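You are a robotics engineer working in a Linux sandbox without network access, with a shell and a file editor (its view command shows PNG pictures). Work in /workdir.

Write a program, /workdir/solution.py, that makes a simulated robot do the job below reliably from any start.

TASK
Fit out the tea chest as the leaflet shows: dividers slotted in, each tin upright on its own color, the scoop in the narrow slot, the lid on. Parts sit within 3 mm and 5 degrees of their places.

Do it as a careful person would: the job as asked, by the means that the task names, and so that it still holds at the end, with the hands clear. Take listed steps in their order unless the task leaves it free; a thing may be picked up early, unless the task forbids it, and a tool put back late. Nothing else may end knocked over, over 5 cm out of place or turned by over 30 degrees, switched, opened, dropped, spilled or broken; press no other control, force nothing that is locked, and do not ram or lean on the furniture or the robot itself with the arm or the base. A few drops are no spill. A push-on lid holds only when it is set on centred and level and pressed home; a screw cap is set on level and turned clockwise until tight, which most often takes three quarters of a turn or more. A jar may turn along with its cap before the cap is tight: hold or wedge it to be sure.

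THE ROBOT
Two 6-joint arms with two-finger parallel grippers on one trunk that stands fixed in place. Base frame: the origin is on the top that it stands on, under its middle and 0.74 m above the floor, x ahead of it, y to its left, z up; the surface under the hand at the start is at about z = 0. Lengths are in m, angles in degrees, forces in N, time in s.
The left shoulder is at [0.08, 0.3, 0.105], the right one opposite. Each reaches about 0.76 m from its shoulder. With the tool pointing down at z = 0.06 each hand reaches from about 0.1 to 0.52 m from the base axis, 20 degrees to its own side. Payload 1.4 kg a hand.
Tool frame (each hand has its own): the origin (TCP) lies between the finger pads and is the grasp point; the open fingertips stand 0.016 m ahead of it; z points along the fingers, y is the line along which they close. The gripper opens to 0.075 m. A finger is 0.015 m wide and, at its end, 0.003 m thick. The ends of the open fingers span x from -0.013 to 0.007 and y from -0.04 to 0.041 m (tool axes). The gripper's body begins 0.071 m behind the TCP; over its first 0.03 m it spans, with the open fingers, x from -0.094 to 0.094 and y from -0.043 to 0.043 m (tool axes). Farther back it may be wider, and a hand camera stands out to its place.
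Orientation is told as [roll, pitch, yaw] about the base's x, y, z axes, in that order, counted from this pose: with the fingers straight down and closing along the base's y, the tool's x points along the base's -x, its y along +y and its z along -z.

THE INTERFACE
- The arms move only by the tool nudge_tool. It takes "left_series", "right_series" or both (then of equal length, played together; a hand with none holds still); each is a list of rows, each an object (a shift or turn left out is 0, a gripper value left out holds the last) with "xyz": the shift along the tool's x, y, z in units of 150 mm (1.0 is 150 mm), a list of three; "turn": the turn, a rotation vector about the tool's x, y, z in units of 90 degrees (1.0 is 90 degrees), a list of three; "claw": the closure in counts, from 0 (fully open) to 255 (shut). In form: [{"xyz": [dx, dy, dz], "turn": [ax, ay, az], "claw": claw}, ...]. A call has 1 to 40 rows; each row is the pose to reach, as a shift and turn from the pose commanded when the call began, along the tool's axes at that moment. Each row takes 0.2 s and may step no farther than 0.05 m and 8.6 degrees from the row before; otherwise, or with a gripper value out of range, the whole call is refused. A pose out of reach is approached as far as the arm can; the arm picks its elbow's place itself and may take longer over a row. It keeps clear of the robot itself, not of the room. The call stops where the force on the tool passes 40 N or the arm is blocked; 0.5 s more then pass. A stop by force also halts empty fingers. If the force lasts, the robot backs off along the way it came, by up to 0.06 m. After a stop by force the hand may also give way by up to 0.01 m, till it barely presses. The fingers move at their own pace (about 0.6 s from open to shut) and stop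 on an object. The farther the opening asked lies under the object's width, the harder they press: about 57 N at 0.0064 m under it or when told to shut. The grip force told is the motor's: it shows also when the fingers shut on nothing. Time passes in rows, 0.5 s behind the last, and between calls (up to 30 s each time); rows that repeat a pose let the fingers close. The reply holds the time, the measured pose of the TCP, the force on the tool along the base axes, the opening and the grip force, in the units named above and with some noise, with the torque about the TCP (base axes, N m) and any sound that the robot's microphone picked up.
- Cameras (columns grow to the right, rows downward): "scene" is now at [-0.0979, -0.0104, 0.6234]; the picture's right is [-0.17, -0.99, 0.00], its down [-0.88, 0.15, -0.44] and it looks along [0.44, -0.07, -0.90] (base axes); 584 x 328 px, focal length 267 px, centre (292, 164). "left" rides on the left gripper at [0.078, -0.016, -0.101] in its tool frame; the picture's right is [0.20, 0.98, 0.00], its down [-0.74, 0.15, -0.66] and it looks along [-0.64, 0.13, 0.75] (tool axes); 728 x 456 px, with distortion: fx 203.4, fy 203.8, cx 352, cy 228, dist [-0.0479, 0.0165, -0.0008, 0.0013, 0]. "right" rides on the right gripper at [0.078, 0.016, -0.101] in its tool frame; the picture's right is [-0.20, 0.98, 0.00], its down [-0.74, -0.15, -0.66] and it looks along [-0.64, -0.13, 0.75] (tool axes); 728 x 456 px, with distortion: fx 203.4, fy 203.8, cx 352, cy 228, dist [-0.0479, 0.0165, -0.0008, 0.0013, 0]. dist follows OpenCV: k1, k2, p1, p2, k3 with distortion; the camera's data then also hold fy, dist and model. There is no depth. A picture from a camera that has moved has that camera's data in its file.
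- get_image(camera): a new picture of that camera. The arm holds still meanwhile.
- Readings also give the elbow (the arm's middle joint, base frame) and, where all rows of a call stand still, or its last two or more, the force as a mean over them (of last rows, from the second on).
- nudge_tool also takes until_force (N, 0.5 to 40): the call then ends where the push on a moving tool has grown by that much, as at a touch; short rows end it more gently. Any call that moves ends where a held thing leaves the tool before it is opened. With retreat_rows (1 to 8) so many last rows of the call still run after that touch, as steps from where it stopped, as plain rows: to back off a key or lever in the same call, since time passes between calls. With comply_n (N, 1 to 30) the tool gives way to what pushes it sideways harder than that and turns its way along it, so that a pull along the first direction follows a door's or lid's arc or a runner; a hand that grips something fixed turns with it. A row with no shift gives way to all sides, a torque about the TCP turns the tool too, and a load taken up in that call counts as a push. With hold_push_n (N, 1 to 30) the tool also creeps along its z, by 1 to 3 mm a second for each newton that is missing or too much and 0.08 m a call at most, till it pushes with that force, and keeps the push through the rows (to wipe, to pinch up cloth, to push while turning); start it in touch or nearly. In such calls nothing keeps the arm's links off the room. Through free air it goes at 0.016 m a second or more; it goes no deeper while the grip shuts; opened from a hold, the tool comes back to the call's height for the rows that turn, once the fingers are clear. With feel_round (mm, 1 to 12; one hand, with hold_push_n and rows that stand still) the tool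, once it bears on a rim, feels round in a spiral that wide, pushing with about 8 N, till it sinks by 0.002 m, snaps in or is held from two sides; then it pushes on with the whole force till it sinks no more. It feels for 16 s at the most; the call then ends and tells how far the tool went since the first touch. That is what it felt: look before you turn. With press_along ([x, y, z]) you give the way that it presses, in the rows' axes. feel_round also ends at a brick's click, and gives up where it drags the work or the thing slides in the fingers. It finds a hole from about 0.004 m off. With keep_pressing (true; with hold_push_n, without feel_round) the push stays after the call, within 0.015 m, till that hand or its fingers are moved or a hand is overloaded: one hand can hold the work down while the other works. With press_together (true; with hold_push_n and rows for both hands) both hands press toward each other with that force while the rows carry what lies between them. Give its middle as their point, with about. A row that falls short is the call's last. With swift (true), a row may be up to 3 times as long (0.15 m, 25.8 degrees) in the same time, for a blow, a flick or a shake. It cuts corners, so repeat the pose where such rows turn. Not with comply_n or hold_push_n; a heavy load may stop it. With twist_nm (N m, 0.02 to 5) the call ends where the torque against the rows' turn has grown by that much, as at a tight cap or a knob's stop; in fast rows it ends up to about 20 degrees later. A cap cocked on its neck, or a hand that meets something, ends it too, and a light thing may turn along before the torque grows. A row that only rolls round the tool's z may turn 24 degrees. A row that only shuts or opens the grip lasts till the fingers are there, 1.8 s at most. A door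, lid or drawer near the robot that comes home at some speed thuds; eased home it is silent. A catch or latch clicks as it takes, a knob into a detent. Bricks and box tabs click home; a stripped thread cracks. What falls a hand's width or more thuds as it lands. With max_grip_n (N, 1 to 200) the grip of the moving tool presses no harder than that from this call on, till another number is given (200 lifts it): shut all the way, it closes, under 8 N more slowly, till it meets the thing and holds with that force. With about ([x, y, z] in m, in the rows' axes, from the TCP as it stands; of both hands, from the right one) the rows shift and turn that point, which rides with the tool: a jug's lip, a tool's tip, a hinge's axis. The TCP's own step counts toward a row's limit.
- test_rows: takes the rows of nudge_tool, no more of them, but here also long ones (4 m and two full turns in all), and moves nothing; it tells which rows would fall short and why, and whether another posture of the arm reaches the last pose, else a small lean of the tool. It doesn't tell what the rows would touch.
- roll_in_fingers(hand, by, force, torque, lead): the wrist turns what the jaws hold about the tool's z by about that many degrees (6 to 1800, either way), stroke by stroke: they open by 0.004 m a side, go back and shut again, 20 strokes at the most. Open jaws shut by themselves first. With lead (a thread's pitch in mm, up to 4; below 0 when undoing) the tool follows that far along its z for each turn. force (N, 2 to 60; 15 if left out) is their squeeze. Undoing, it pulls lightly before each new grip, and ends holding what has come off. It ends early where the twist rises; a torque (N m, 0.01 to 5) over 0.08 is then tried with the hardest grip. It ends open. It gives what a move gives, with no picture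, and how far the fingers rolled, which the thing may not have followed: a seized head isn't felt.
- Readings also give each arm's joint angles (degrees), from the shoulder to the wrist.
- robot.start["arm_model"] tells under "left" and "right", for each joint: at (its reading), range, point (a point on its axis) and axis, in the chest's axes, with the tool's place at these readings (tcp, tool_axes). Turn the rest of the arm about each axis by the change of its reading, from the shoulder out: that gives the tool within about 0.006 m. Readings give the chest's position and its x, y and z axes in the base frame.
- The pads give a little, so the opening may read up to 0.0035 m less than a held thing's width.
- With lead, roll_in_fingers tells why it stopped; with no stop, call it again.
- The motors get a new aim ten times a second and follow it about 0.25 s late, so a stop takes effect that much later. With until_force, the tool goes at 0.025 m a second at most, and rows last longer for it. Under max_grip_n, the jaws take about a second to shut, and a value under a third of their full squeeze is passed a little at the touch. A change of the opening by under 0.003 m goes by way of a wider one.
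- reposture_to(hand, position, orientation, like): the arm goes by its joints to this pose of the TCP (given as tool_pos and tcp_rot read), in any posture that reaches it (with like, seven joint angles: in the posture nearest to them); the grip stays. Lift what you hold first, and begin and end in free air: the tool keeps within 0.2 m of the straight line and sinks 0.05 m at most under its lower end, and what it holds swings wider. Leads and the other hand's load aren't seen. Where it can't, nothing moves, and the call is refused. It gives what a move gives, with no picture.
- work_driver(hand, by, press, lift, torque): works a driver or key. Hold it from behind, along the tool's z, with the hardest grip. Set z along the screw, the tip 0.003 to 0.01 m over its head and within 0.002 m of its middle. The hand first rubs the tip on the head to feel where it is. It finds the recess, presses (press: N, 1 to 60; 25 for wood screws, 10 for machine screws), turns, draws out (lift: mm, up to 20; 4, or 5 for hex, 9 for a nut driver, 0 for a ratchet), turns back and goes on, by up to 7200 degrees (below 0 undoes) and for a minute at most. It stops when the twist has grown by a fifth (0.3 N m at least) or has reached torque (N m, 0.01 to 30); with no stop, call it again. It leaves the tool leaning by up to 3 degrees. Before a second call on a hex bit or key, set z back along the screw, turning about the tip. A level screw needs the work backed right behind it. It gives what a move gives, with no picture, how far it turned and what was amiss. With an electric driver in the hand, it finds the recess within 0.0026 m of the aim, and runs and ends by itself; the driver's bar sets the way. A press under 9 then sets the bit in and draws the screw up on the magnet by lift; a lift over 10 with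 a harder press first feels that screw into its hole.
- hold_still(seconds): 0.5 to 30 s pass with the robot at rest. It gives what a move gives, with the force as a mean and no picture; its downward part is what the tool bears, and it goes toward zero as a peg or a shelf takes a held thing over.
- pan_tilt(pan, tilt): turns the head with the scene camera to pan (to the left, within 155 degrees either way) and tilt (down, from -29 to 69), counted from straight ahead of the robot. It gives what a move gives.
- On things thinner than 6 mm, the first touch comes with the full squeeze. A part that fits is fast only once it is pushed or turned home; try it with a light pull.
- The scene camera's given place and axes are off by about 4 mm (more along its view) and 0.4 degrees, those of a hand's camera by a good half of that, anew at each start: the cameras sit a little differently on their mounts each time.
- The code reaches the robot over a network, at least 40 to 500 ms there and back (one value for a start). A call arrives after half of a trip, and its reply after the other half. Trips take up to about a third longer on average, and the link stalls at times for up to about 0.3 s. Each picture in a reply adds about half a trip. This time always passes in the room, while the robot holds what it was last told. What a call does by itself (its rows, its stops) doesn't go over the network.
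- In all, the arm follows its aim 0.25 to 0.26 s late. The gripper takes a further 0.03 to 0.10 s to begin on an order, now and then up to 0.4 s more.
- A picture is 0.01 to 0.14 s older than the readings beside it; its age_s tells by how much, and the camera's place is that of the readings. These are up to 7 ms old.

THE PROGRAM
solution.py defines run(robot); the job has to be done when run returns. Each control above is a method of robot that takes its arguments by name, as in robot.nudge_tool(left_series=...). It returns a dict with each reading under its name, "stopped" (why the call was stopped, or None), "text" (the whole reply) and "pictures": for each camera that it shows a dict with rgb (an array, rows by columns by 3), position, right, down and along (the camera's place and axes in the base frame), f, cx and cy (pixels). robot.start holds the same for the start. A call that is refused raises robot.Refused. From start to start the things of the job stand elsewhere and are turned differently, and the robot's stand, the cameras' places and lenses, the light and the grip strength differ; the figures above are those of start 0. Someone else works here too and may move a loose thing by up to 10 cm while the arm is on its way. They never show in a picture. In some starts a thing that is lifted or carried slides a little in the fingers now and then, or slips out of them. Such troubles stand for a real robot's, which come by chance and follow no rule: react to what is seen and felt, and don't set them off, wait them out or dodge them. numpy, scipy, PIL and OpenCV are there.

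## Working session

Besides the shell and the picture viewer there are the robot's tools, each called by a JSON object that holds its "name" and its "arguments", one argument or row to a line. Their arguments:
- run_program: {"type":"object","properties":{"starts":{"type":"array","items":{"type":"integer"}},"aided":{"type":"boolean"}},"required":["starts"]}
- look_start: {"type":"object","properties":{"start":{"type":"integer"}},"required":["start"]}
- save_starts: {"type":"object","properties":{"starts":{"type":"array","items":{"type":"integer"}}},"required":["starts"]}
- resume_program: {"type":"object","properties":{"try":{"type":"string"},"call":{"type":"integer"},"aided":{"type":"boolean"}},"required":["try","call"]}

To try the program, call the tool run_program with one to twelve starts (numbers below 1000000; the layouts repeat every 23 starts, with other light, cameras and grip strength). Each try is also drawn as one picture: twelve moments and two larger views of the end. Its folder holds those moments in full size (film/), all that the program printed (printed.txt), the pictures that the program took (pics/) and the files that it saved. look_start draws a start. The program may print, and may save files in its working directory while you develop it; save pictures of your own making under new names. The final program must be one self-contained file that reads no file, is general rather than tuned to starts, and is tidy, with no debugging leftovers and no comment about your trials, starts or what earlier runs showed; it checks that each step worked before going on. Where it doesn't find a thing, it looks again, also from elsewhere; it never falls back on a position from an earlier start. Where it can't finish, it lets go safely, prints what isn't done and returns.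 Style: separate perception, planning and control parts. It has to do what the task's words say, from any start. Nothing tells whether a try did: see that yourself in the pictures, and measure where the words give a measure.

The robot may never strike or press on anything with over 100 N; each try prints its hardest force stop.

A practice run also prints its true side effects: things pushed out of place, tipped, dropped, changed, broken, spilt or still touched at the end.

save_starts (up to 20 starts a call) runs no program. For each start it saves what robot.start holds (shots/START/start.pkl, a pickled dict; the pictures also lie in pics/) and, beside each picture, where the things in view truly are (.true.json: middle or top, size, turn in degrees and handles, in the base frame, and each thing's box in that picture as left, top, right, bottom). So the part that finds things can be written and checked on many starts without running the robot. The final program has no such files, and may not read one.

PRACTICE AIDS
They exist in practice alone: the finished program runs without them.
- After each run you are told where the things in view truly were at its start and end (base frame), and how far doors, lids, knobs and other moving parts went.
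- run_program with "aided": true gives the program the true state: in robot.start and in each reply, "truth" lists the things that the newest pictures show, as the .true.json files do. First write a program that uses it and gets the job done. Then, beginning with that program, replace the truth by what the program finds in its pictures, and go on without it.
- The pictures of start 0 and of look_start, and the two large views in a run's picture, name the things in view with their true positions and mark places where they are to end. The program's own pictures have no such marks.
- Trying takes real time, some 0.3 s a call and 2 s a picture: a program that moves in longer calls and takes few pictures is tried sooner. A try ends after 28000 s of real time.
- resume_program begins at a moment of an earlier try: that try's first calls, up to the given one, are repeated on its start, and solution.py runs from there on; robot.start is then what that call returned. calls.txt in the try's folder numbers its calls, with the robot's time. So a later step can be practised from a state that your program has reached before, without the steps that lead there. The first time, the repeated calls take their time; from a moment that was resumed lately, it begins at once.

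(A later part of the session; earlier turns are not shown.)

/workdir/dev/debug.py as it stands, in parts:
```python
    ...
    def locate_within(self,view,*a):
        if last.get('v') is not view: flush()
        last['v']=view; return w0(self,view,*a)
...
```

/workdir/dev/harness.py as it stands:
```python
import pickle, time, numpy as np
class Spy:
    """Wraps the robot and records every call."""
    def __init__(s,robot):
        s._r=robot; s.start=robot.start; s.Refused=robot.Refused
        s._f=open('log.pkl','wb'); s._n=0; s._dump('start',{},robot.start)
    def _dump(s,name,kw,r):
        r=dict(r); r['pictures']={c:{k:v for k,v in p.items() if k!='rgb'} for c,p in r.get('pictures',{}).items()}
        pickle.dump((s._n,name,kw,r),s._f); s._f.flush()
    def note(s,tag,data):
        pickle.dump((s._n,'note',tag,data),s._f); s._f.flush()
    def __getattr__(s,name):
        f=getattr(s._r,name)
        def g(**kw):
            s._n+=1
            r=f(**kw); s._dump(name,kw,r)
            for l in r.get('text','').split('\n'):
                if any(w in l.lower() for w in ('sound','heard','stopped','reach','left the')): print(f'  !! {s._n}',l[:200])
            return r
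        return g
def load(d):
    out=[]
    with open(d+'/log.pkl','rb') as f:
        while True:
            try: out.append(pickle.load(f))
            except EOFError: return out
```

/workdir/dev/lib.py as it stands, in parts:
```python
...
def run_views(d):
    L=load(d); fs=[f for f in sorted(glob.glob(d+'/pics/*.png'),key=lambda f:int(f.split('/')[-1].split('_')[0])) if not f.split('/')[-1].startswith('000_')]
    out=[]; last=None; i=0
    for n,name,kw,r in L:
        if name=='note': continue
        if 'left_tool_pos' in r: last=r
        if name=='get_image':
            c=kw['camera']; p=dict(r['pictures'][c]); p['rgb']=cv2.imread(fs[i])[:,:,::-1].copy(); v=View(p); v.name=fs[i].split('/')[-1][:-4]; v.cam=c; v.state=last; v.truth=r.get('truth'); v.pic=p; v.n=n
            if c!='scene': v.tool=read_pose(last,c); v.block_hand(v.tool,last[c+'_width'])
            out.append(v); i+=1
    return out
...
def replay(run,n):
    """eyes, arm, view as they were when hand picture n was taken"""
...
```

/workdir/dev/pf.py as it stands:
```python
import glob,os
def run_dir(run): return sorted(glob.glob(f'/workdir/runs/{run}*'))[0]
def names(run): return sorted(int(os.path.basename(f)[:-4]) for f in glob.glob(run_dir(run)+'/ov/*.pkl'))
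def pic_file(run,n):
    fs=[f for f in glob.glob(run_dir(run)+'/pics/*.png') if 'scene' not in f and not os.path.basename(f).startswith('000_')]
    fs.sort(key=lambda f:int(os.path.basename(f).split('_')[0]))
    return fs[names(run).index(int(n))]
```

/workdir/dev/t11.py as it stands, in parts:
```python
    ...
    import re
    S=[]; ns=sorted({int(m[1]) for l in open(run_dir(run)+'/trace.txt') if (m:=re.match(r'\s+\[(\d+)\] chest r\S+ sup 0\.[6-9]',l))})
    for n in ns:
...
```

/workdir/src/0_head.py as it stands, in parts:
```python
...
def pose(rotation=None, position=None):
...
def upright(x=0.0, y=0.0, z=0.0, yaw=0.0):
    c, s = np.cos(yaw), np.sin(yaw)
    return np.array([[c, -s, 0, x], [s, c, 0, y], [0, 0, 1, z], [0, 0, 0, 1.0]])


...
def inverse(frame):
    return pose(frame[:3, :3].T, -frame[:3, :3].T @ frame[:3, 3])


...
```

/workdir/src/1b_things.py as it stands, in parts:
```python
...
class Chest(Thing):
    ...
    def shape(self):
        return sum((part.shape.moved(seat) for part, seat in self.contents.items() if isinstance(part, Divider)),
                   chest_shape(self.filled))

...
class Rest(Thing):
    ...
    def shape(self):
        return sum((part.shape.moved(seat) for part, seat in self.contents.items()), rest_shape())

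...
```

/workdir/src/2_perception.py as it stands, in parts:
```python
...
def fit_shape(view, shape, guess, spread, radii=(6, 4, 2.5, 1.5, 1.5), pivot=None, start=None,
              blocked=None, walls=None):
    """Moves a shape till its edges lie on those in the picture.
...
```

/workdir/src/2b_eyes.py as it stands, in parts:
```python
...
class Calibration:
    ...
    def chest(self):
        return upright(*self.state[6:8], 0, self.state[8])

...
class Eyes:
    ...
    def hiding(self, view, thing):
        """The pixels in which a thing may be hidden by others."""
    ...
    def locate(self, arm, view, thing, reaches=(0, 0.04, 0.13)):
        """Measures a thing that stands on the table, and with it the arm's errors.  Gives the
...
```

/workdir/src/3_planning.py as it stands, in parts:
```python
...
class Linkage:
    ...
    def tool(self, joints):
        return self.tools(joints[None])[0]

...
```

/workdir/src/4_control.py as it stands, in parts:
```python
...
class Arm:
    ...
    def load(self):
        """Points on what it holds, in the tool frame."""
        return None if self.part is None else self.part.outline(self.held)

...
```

{"name": "run_program", "arguments": {
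  "starts": [2,3],
  "aided": true
}}

```text
start 2: the program ran to its end; ended at 726 s after 355 calls; force stops 0; side effects: none; picture: runs/034_start2/film.png
truly, at the start (base frame, m): tea chest middle [0.301, -0.272, 0.023], turned 6.0 degrees; long divider middle [0.221, -0.479, 0.027], turned -102.0 degrees; short divider middle [0.186, -0.471, 0.027], turned -102.0 degrees; short divider middle [0.151, -0.464, 0.027], turned -102.0 degrees; red tea tin middle [0.078, -0.075, 0.03], turned 157.0 degrees; green tea tin middle [0.313, -0.038, 0.03], turned -91.0 degrees; blue tea tin middle [0.522, 0.077, 0.03], turned 152.0 degrees; yellow tea tin middle [0.454, -0.053, 0.03], turned 106.0 degrees; purple tea tin middle [0.202, 0.062, 0.03], turned -4.0 degrees; black tea tin middle [0.131, -0.162, 0.03], turned -162.0 degrees; tea scoop middle [0.27, -0.116, 0.009], turned -166.0 degrees; tea chest lid middle [0.407, -0.564, 0.032], turned -84.0 degrees; large tier middle [0.42, 0.22, 0.017], turned -90.0 degrees; medium tier middle [0.44, 0.385, 0.017], turned -90.0 degrees; crown middle [0.275, 0.315, 0.011], turned -90.0 degrees; small tier middle [0.255, 0.21, 0.017], turned -90.0 degrees
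truly, at the end (base frame, m): tea chest middle [0.302, -0.269, 0.023], turned 7.0 degrees; long divider middle [0.299, -0.247, 0.027], turned 7.0 degrees; short divider middle [0.271, -0.251, 0.027], turned 97.0 degrees; short divider middle [0.327, -0.244, 0.027], turned 97.0 degrees; green tea tin middle [0.293, -0.217, 0.038], turned -161.0 degrees; blue tea tin middle [0.351, -0.214, 0.038], turned 24.0 degrees; yellow tea tin middle [0.246, -0.284, 0.038], turned 127.0 degrees; purple tea tin middle [0.301, -0.275, 0.038], turned -73.0 degrees; black tea tin middle [0.357, -0.268, 0.038], turned 146.0 degrees; tea scoop middle [0.308, -0.327, 0.017], turned 7.0 degrees; tea chest lid middle [0.301, -0.27, 0.07], turned 7.0 degrees

start 3: the program ran to its end; ended at 632 s after 308 calls; force stops 0; side effects: none; picture: runs/034_start3/film.png
truly, at the start (base frame, m): tea chest middle [0.232, -0.177, 0.023], turned 107.0 degrees; long divider middle [0.225, -0.432, 0.027], turned -124.0 degrees; short divider middle [0.195, -0.412, 0.027], turned -124.0 degrees; short divider middle [0.165, -0.391, 0.027], turned -124.0 degrees; red tea tin middle [0.424, -0.193, 0.03], turned 46.0 degrees; green tea tin middle [0.439, -0.111, 0.03], turned -178.0 degrees; blue tea tin middle [0.267, 0.0, 0.03], turned 43.0 degrees; yellow tea tin middle [0.418, 0.175, 0.03], turned 69.0 degrees; purple tea tin middle [0.372, 0.091, 0.03], turned 124.0 degrees; black tea tin middle [0.189, -0.019, 0.03], turned 175.0 degrees; tea scoop middle [0.092, 0.088, 0.009], turned 2.0 degrees; tea chest lid middle [0.439, -0.53, 0.032], turned -151.0 degrees; large tier middle [0.42, 0.32, 0.017], turned -90.0 degrees; small tier middle [0.255, 0.31,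 0.017], turned -90.0 degrees; divider rest middle [0.195, -0.412, 0.01], turned -124.0 degrees; crown middle [0.275, 0.415, 0.011], turned -90.0 degrees
truly, at the end (base frame, m): tea chest middle [0.232, -0.177, 0.023], turned 107.0 degrees; long divider middle [0.211, -0.183, 0.027], turned 107.0 degrees; short divider middle [0.219, -0.211, 0.027], turned -163.0 degrees; short divider middle [0.202, -0.156, 0.027], turned 17.0 degrees; red tea tin middle [0.199, -0.245, 0.038], turned 5.0 degrees; green tea tin middle [0.183, -0.192, 0.038], turned 123.0 degrees; blue tea tin middle [0.165, -0.137, 0.038], turned -47.0 degrees; yellow tea tin middle [0.253, -0.229, 0.038], turned -123.0 degrees; black tea tin middle [0.22, -0.121, 0.038], turned 178.0 degrees; tea scoop middle [0.289, -0.16, 0.017], turned 107.0 degrees; tea chest lid middle [0.232, -0.177, 0.07], turned -73.0 degrees
```

```bash
cd /workdir; for r in runs/034_*; do echo $r; grep "==\|SETBACK\|Stopped\|relay\|PLACED\|find\|Trace\|Error\|real\|!!" $r/trace.txt | cut -c1-170 | uniq -c | head -60; done
```

```text
runs/034_start2
      1   find 006 {'che': np.float64(1.6), 'lid': np.float64(1.76), 'div': np.float64(1.63), 'blu': np.float64(1.4), 'gre': np.float64(1.33), 'red': np.float64(1.2), 'bla': np.f
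      1   find 012 {'red': np.float64(1.2), 'pur': np.float64(1.26)}
      1   find 014 {'red': np.float64(1.2), 'pur': np.float64(1.26)}
      1   find 016 {'red': np.float64(1.2), 'pur': np.float64(1.26)}
      1   find 018 {}
      1 == long divider
      1   PLACED [-0.63  0.12 -0.01] [0.05 0.   0.13]
      1 == first short divider
      1   PLACED [0.21 0.3  0.  ] [ 0.18  0.   -0.14]
      1 == second short divider
      1   PLACED [-0.51  0.24  0.03] [ 0.26 -0.   -0.05]
      1 == blue tin
      1   plan blue tin 1 relay 4.77
      1   plan blue tin 1 relay 5.29
      1   plan blue tin 1 relay 3.73
      1   PLACED [-0.91 -1.03 -0.05] [0.13 0.06 0.01]
      1 == green tin
      1   PLACED [-1.84 -0.23 -0.01] [ 0.04  0.02 -0.15]
      1 == red tin
      1   PLACED [-0.02  1.67 -0.13] [0.07 0.01 0.08]
      1 == black tin
      1   PLACED [-1.5   0.39 -0.13] [0.   0.16 0.02]
      1 == purple tin
      1   PLACED [-0.9  -1.19 -0.11] [-0.09  0.06  0.  ]
      1 == yellow tin
      1   PLACED [-0.73  0.46 -0.18] [ 0.12  0.   -0.  ]
      1 == scoop
      1   plan scoop -1 relay 5.48
      1   plan scoop -1 relay 5.44
      1   PLACED [ 0.04 -0.42 -0.08] [-0.04 -0.02 -0.24]
      1 == lid
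      1   PLACED [ 0.3   1.69 -1.93] [ 0.42 -0.54  0.01]
      1 real time 800
runs/034_start3
      1   find 006 {'che': np.float64(1.57), 'lid': np.float64(1.73), 'div': np.float64(1.58), 'blu': np.float64(1.21), 'gre': np.float64(1.36), 'red': np.float64(1.45), 'bla': n
      1   find 012 {'blu': np.float64(1.21), 'pur': np.float64(1.22)}
      1   find 014 {'blu': np.float64(1.21), 'pur': np.float64(1.22)}
      1   find 016 {'blu': np.float64(1.21), 'pur': np.float64(1.22)}
      1   find 018 {}
      1 == long divider
      1   PLACED [-0.77  0.54 -0.  ] [ 0.35  0.   -0.05]
      1 == first short divider
      1   PLACED [0.19 0.36 0.03] [ 0.15  0.   -0.15]
      1 == second short divider
      1   PLACED [-0.37  0.32  0.04] [ 0.12 -0.   -0.05]
      1 == blue tin
      1   PLACED [-0.98 -1.37  0.01] [0.03 0.06 0.09]
      1 == green tin
      1   PLACED [ 0.53 -0.07 -0.18] [-0.02  0.1  -0.04]
      1 == red tin
      1   PLACED [-1.1   0.44 -0.17] [0.11 0.07 0.12]
      1 == black tin
      1   PLACED [-1.11 -0.04 -0.15] [-0.18  0.06  0.17]
      1 == purple tin
      1   PLACED [ 0.2   1.6  -0.04] [ 0.08 -0.02 -0.03]
      1 == yellow tin
      1   plan yellow tin 1 relay 3.5
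      1   plan yellow tin 1 relay 3.44
      1   PLACED [ 0.61 -0.52 -0.16] [-0.16  0.02 -0.3 ]
      1 == scoop
      1   PLACED [-0.09 -1.37 -0.07] [-0.1  -0.01  0.16]
      1 == lid
      1   PLACED [ 2.07  1.14 -4.54] [ 0.82 -0.39  0.09]
      1 real time 699
```

```bash
cd /workdir; for r in runs/034_*; do awk '/== lid/,/real time/' $r/trace.txt | cut -c1-200 | head -40; done
```

```text
== lid
  plan lid -1  0.49
    [331] chest r0 sup 0.72 n 359 d [1.2 0.9 0.6] [-0.  -0.1  0.1]
    [333] lid r0 sup 0.98 n 261 d [ 1.9 -2.5  3.5] [ 0.   0.5 -0.6]
    [335] lid r0 sup 0.90 n 239 d [-0.7  0.2  1.4] [-0.   0.4  0. ]
    [338] lid r0 sup 0.88 n 223 d [-0.5  0.1 -0.4] [ 0.1  0.2 -0.1]
  width 0.0226 held vs plan [-0.   0.1 -1.6] [-0.3 -0.1 -0. ] [-38.  33.  75.  56.   5.  16.]
  plan lid -1  0.03
  seat [  6. -11. 119.  58.  -8. -29.]
  viewpoints [152, 152, 176] 24
    [341] held 0.88 n 222 | 0.87 n 220 [-0.  -0.1  0.2] [0.1 0.1 0. ] | 0.87 n 219 [-0.  -0.1  0.2] [0.1 0.1 0. ]
    [341] chest r0 sup 0.88 n 112 d [-2.5  2.2 -1.9] [ 0.6  0.7 -0. ]
    [344] held 0.93 n 234 | 0.93 n 233 [-0.  -0.1  0.1] [ 0.1  0.1 -0. ] | 0.92 n 232 [-0.  -0.1  0.1] [ 0.1  0.1 -0. ]
   hover [-4.01 -3.67  0.06] [ 2.17 -2.41 -0.08] top 7.4 chest [ 303.9 -271.5] 5.8
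   stage [-3.96 -4.08  9.07] [ 2.29 -2.22 -0.03] top 16.3 chest [ 303.9 -271.5] 5.8
   stage [0.48 2.43 9.78] [ 1.82 -1.83 -0.08] top 15.6 chest [ 303.9 -271.5] 5.8
   stage [0.43 2.41 2.66] [-0.4   0.33 -0.14] top 3.8 chest [ 303.9 -271.5] 5.8
   stage [ 0.18  0.91 -1.64] [ 0.15 -0.04  0.08] top -1.3 chest [ 303.9 -271.5] 5.8
    [351] held 0.87 n 220 | 0.88 n 223 [-0.  -0.1  0.1] [-0.   0.6 -0. ] | 0.87 n 221 [-0.  -0.1  0.1] [-0.   0.6 -0. ]
   down [ 0.18  0.91 -1.64] [ 0.15 -0.04  0.08] top -1.3 chest [ 303.9 -271.5] 5.8
    [354] lid r0 sup 0.88 n 182 d [ 0.2  2.  -1.9] [ 0.4 -0.4  0.1]
    [354] lid r0.01 sup 0.90 n 187 d [ 0.   2.  -1.9] [ 0.4 -0.5  0.1]
  PLACED [ 0.3   1.69 -1.93] [ 0.42 -0.54  0.01]
real time 800
== lid
  plan lid -1  0.45
    [283] chest r0 sup 0.73 n 422 d [-0.1 -0.8  0.2] [-0.1 -0.1  0.1]
    [285] lid r0 sup 0.61 n 165 d [5.6 7.4 3.9] [-1.4  0.3  0.5]
    [285] lid r0.04 sup 0.93 n 281 d [  5.7 -15.    4.3] [-1.1  0.4  0.4]
    [287] lid r0 sup 0.89 n 246 d [-0.6 -0.   1. ] [-0.5  0.4  0.2]
    [290] lid r0 sup 0.94 n 252 d [-0.4 -1.4  0.6] [-0.6  0.3 -0.1]
  width 0.0228 held vs plan [0.4 0.5 1.5] [ 0.4 -0.  -0.3] [-31.  37.  68.  58.   0.   1.]
  plan lid -1  0.01
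  seat [ 32. -17. 123.  58.  -4. -14.]
  viewpoints [176, 176, 194] 26
    [293] held 0.72 n 193 | 0.72 n 193 [ 0.2  0.  -0.5] [ 0.2 -0.2 -0.1] | 0.72 n 192 [ 0.3  0.  -0.6] [ 0.2 -0.3 -0.1]
    [293] chest r0 sup 0.76 n 211 d [-3.5  0.2  5.9] [-0.6  1.8 -0.2]
    [296] held 0.73 n 196 | 0.74 n 199 [ 0.3  0.  -0.5] [ 0.2 -0.3 -0.1] | 0.75 n 200 [ 0.3  0.  -0.5] [ 0.2 -0.3 -0.1]
   hover [ 3.84  4.32 -0.4 ] [-2.19  2.15  0.06] top 6.6 chest [ 244.1 -182. ] 106.7
   stage [3.43 4.17 9.18] [-2.1   2.2  -0.04] top 16.1 chest [ 244.1 -182. ] 106.7
   stage [1.4  0.5  7.55] [-1.32  1.17 -0.04] top 11.5 chest [ 244.1 -182. ] 106.7
   stage [1.1  0.38 2.46] [ 0.79 -1.03 -0.18] top 5.4 chest [ 244.1 -182. ] 106.7
   stage [ 1.93  1.24 -2.27] [ 0.58 -0.83  0.04] top -0.0 chest [ 244.1 -182. ] 106.7
    [303] held 0.82 n 219 | 0.83 n 223 [ 0.2  0.1 -0.5] [ 0.2 -0.  -0.1] | 0.74 n 199 [-0.1  0.1 -0.6] [ 0.2  0.2 -0.3]
   down [ 1.93  1.24 -2.27] [ 0.58 -0.83  0.04] top -0.0 chest [ 244.1 -182. ] 106.7
    [306] lid r0 sup 0.90 n 186 d [ 2.5  0.9 -4.5] [ 0.8 -0.4  0.1]
    [306] lid r0.01 sup 0.90 n 186 d [ 2.5  0.9 -4.5] [ 0.8 -0.4  0.1]
  PLACED [ 2.07  1.14 -4.54] [ 0.82 -0.39  0.09]
real time 699
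```

View /workdir/runs/034_start3/film.png

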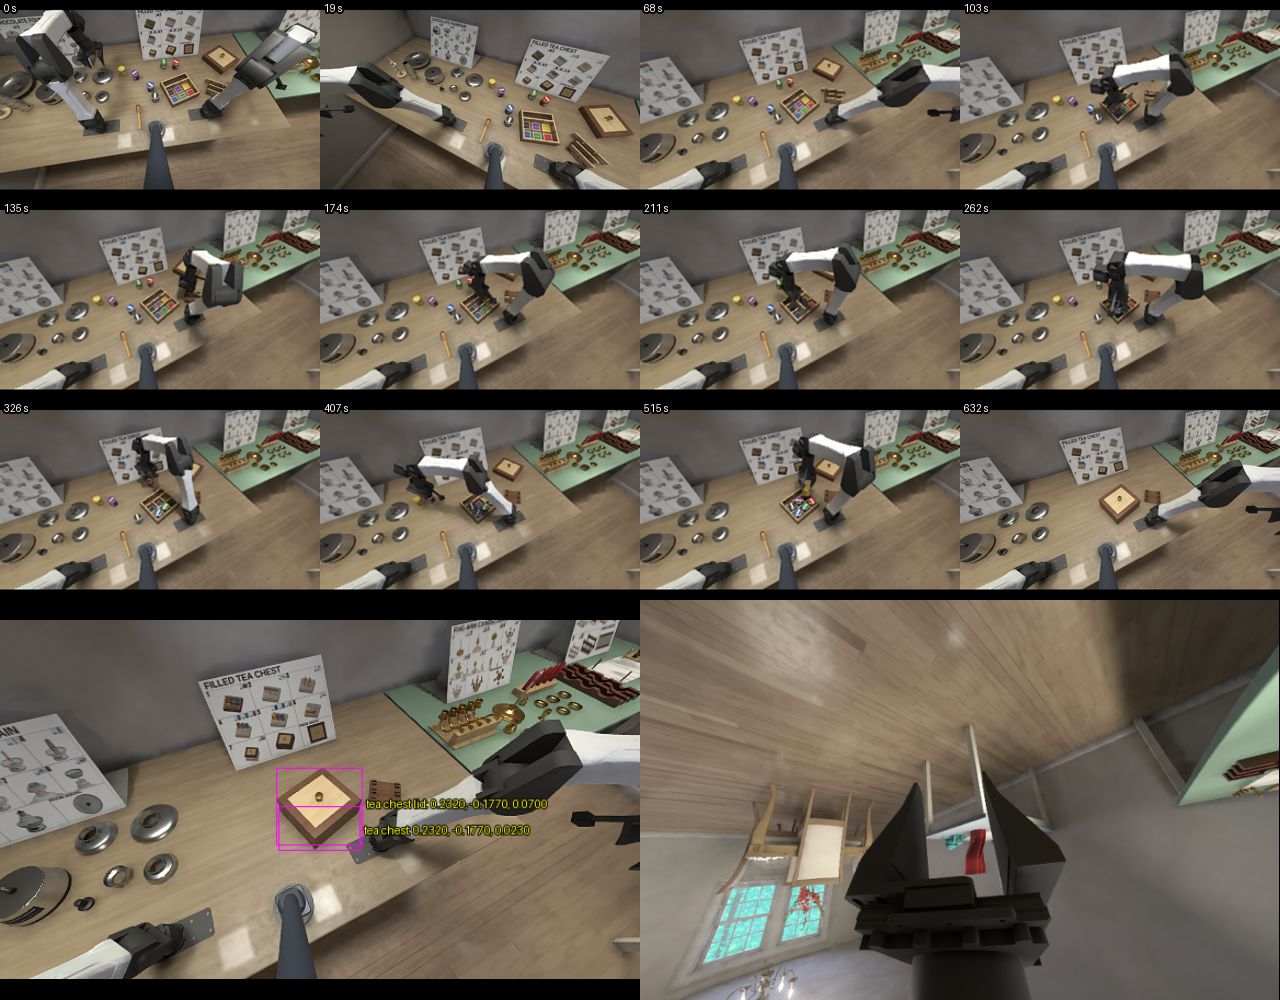

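```bash
cd /workdir/dev; python3 - <<'E'
import pickle,numpy as np
rows=pickle.load(open('/tmp/t22.pkl','rb')); sc=lambda r:r[5]+0.6*r[6]
for nm in sorted({r[1] for r in rows}):
    g=[max([sc(r) for r in rows if r[0]==i and r[1]==nm and r[3]],default=0) for i in range(23)]
    b=[max([sc(r) for r in rows if r[0]==i and r[1]==nm and not r[4]],default=0) for i in range(23)]
    print(nm,np.sort(g)[:6].round(2),np.sort(b)[-3:].round(2))
E
cat > t26.py <<'E'
from lib import *
import re
def tp(t): return upright(*t['centre'][:2],t['centre'][2]-t['size'][2]/2,t['yaw']*DEG)
for run in sys.argv[1:]:
    d=run_dir(run); L={n:r for n,name,kw,r in load(d) if name=='get_image'}
    tr=open(d+'/trace.txt').read().split('\n'); n=None; cur=None
    for l in tr:
        if l.startswith('=='): cur=l[3:]
        m=re.match(r'\s+\[(\d+)\]',l)
        if m: n=int(m.group(1))
        if cur and 'tin' in cur and re.match(r'\s+(home|sink 3 |centre|PLACED)',l):
            eyes,arm,v=replay(run,n); w=eyes.workplace; part=[p for p in w.parts if p.name==cur][0]
            T=L[n]['truth']; T=T['things'] if isinstance(T,dict) else T
            c=[t for t in T if t['name']=='tea chest']; t=[t for t in T if t['name']==cur.replace(' tin',' tea tin')]
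            if not(c and t): continue
            te=(inverse(tp(c[0])@part.seat)@tp(t[0]))[:3,3]*1000
            seen=eyes.locate(arm,v,w.chest,(0,0.01)); back=inverse(seen@part.seat)
            if arm.part is not None:
                h=arm.tool@arm.held; e=(back@h)[:3,3]*1000
                f=max((fit_shape(v,part.shape,h,part.give,(4,2.5,1.5,1.5),arm.tool@pose(position=0.006*Z),np.array([x,0,z,0,p*DEG,0]),walls=(w.chest.pose,w.chest.walls)) for x,z,p in SLIDES),key=merit)
                e2=(back@f.pose)[:3,3]*1000
                print(cur[:3],n,l.split()[0][:4],'true',te.round(1),'held',e.round(1),'free',e2.round(1),'%.2f'%f.support,'tilt',t[0]['tilt'],'toolx',(back@arm.tool)[:2,0].round(1))
            else:
                f=eyes.locate_within.__wrapped__ if 0 else fit_shape(v,part.shape,seen@part.seat,part.leeway,(4,2.5,1.5,1.5),blocked=eyes.hiding(v,part),walls=(seen,w.chest.shape.solids))
                print(cur[:3],n,'PLAC true',te.round(1),'seen',((back@f.pose)[:3,3]*1000).round(1))
E
python3 t26.py 034_start2 034_start3
```

```text
black tin [0.99 1.08 1.34 1.47 1.49 1.52] [1.16 1.17 1.25]
blue tin [1.13 1.18 1.21 1.22 1.22 1.22] [0.71 0.8  0.91]
chest [1.45 1.46 1.48 1.48 1.49 1.49] [0.74 0.75 0.77]
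divider rest [1.27 1.37 1.47 1.48 1.5  1.5 ] [1.27 1.3  1.32]
green tin [1.31 1.33 1.36 1.39 1.4  1.41] [0.79 0.83 0.92]
lid [1.66 1.67 1.68 1.68 1.69 1.71] [1.08 1.1  1.23]
purple tin [1.08 1.22 1.23 1.25 1.25 1.26] [0.8  0.82 0.84]
red tin [1.36 1.37 1.43 1.43 1.45 1.49] [0.92 0.96 0.97]
scoop [0.   0.   0.86 1.37 1.43 1.44] [1.12 1.16 1.17]
yellow tin [1.3  1.33 1.35 1.36 1.37 1.37] [1.   1.04 1.06]
blu 142 sink true [-3.2  2.3  5. ] held [-0.3  0.3  1.4] free [-2.9  2.8  4.4] 0.88 tilt 1 toolx [-0.7  0.7]
blu 144 cent true [ 0.4 -1.1  6. ] held [ 0.4 -0.5  5.1] free [ 0.3 -0.4  5.2] 0.76 tilt 1 toolx [-0.7  0.7]
blu 146 home true [-1.7 -1.9  0. ] held [-2.2 -1.  -0.9] free [-2.2 -1.  -0.7] 0.88 tilt 1 toolx [-0.7  0.7]
blu 149 PLAC true [-1.7 -1.9  0. ] seen [-0.6 -1.2 -0. ]
gre 169 sink true [-1.7  1.1  4. ] held [0.1 1.7 2.7] free [-2.3  1.   4.3] 0.69 tilt 0 toolx [-1.  -0.3]
gre 171 cent true [-1.1 -2.   4. ] held [ 0.2 -1.6  2.8] free [-2.5 -2.3  4.4] 0.66 tilt 0 toolx [-1.  -0.3]
gre 173 cent true [-1.1 -2.   5. ] held [ 0.1 -1.4  3.7] free [-1.9 -2.   5.4] 0.66 tilt 0 toolx [-1.  -0.3]
gre 175 cent true [-1. -1.  4.] held [ 0.4 -0.2  3. ] free [-1.3 -0.6  4.2] 0.71 tilt 1 toolx [-1.  -0.3]
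gre 177 home true [-2.  -0.9  0. ] held [-0.9 -0.4 -1.3] free [-3.9 -1.3  0.8] 0.72 tilt 0 toolx [-1.  -0.3]
gre 180 PLAC true [-2.  -0.9  0. ] seen [-1.7 -0.7 -0. ]
red 202 sink true [-2.3  0.1  5. ] held [-1.2 -0.3  3.1] free [-2.7 -0.7  4.1] 0.63 tilt 1 toolx [-1.  -0.3]
red 204 cent true [0.8 0.7 5. ] held [2.2 0.6 3.6] free [0.6 0.2 4.8] 0.60 tilt 1 toolx [-1.  -0.3]
red 206 cent true [-1.3 -0.   5. ] held [0.8 0.2 3.3] free [-0.9 -0.3  4.5] 0.59 tilt 1 toolx [-1.  -0.3]
red 208 home true [-3.4 -0.8  1. ] held [-1.5 -0.6 -0.8] free [-3.3 -1.   0.4] 0.67 tilt 1 toolx [-1.  -0.3]
red 211 PLAC true [-2.3  0.1  0. ] seen [-1.8 -0.1 -0.1]
bla 229 sink true [-2.3  0.8  3. ] held [-0.7  0.6  2.8] free [-1.6  1.4  3.1] 0.84 tilt 1 toolx [-0.7  0.7]
bla 231 home true [-2.3  0.8  0. ] held [-0.8  0.5 -0.7] free [-1.9  1.5 -0.4] 0.90 tilt 1 toolx [-0.7  0.7]
bla 234 PLAC true [-2.3  0.8  0. ] seen [-0.8  1.3 -0.1]
pur 252 sink true [-2.6  1.8  6. ] held [-0.9  1.   3.7] free [-4.9  0.9  7.1] 0.60 tilt 1 toolx [-1. -0.]
pur 254 cent true [-3.8 -0.1  5. ] held [ 2.5 -0.1  2.9] free [-5.6 -0.1  6.2] 0.61 tilt 1 toolx [-1. -0.]
pur 256 cent true [-3.8 -0.1  5. ] held [ 2.8 -0.1  2.3] free [-5.  -0.1  5.1] 0.59 tilt 1 toolx [-1. -0.]
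pur 258 cent true [-3.8 -0.1  4. ] held [ 3.1 -0.3  2.1] free [-5.1 -0.3  5.1] 0.58 tilt 2 toolx [-1. -0.]
pur 260 cent true [-3.8 -0.1  6. ] held [ 3.4 -0.4  3.7] free [-4.9 -0.4  6.7] 0.64 tilt 2 toolx [-1. -0.]
pur 262 cent true [-3.8 -0.1  5. ] held [ 3.9 -0.4  3.4] free [-3.9 -0.4  6. ] 0.62 tilt 3 toolx [-1. -0.]
pur 264 home true [-3.8 -0.1  2. ] held [ 4.1 -0.1 -0.5] free [-4.  -0.2  2.1] 0.62 tilt 3 toolx [-1. -0.]
pur 267 PLAC true [-1.7  0.7  0. ] seen [-1.4  0.6 -0.1]
yel 285 sink true [-3.4 -1.2  5. ] held [-1.2 -0.5  2.8] free [-1.8 -1.   4.1] 0.81 tilt 0 toolx [-0.7 -0.7]
yel 287 cent true [-1.4 -1.4  5. ] held [ 0.4 -0.5  3. ] free [-0.1 -1.   4.3] 0.79 tilt 0 toolx [-0.7 -0.7]
yel 289 home true [-0.4 -1.6  1. ] held [ 1.2 -0.5 -1. ] free [ 1.  -0.7  0.2] 0.82 tilt 0 toolx [-0.7 -0.7]
yel 292 PLAC true [-0.3 -0.6  0. ] seen [ 0.3 -0.9 -0.2]
blu 119 sink true [0.8 1.9 4. ] held [-0.1  0.6  2.9] free [1.7 2.4 4.3] 0.86 tilt 0 toolx [0.7 0.7]
blu 121 home true [0.8 1.9 0. ] held [-0.3  1.  -1.1] free [1.6 2.9 0.5] 0.91 tilt 0 toolx [0.7 0.7]
blu 124 PLAC true [0.8 1.9 0. ] seen [ 0.6  1.6 -0. ]
gre 142 sink true [0.9 0.5 4. ] held [-0.6 -0.   3. ] free [-0.8 -0.3  3.4] 0.90 tilt 1 toolx [0.7 0.7]
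gre 144 home true [-0.   0.7  0. ] held [-0.9 -0.2 -0.9] free [-1.  -0.3 -0.5] 0.98 tilt 1 toolx [0.7 0.7]
gre 147 PLAC true [-0.   0.7  0. ] seen [-0.6 -0.1 -0.2]
red 165 sink true [1.6 0.9 3. ] held [0.6 0.5 2.5] free [0.3 0.1 2.4] 0.85 tilt 1 toolx [0.7 0.7]
red 167 home true [1.9 1.9 0. ] held [ 0.6  0.7 -0.5] free [ 0.2  0.3 -0.7] 0.88 tilt 1 toolx [0.7 0.7]
red 170 PLAC true [1.9 1.9 0. ] seen [ 0.7  0.9 -0.2]
bla 188 sink true [0.1 1.6 4. ] held [0.2 0.7 3.2] free [0.2 0.6 3.3] 0.78 tilt 1 toolx [-0.7  0.7]
bla 190 home true [0.1 1.6 0. ] held [ 0.1  0.6 -0.1] free [0.  0.7 0.1] 0.85 tilt 1 toolx [-0.7  0.7]
bla 193 PLAC true [0.1 1.6 0. ] seen [ 0.3  1.1 -0.2]
pur 211 sink true [2.9 2.5 5. ] held [0.1 0.6 2.6] free [1.2 1.7 4.3] 0.74 tilt 1 toolx [0.6 0.7]
pur 213 home true [2.7 1.5 1. ] held [ 0.1  0.2 -1.5] free [1.6 1.7 0.6] 0.75 tilt 1 toolx [0.6 0.7]
pur 216 PLAC true [1.7 1.8 0. ] seen [ 1.5  0.6 -0.1]
yel 253 sink true [0.8 0.7 3. ] held [-0.  -0.1  2.7] free [ 0.1 -0.   2.5] 0.76 tilt 1 toolx [0.7 0.7]
yel 255 home true [1.1 1.6 0. ] held [ 0.1  0.8 -0.5] free [ 0.1  0.8 -0.8] 0.82 tilt 1 toolx [0.7 0.7]
yel 258 PLAC true [1.1 1.6 0. ] seen [ 0.1  0.8 -0.1]
```

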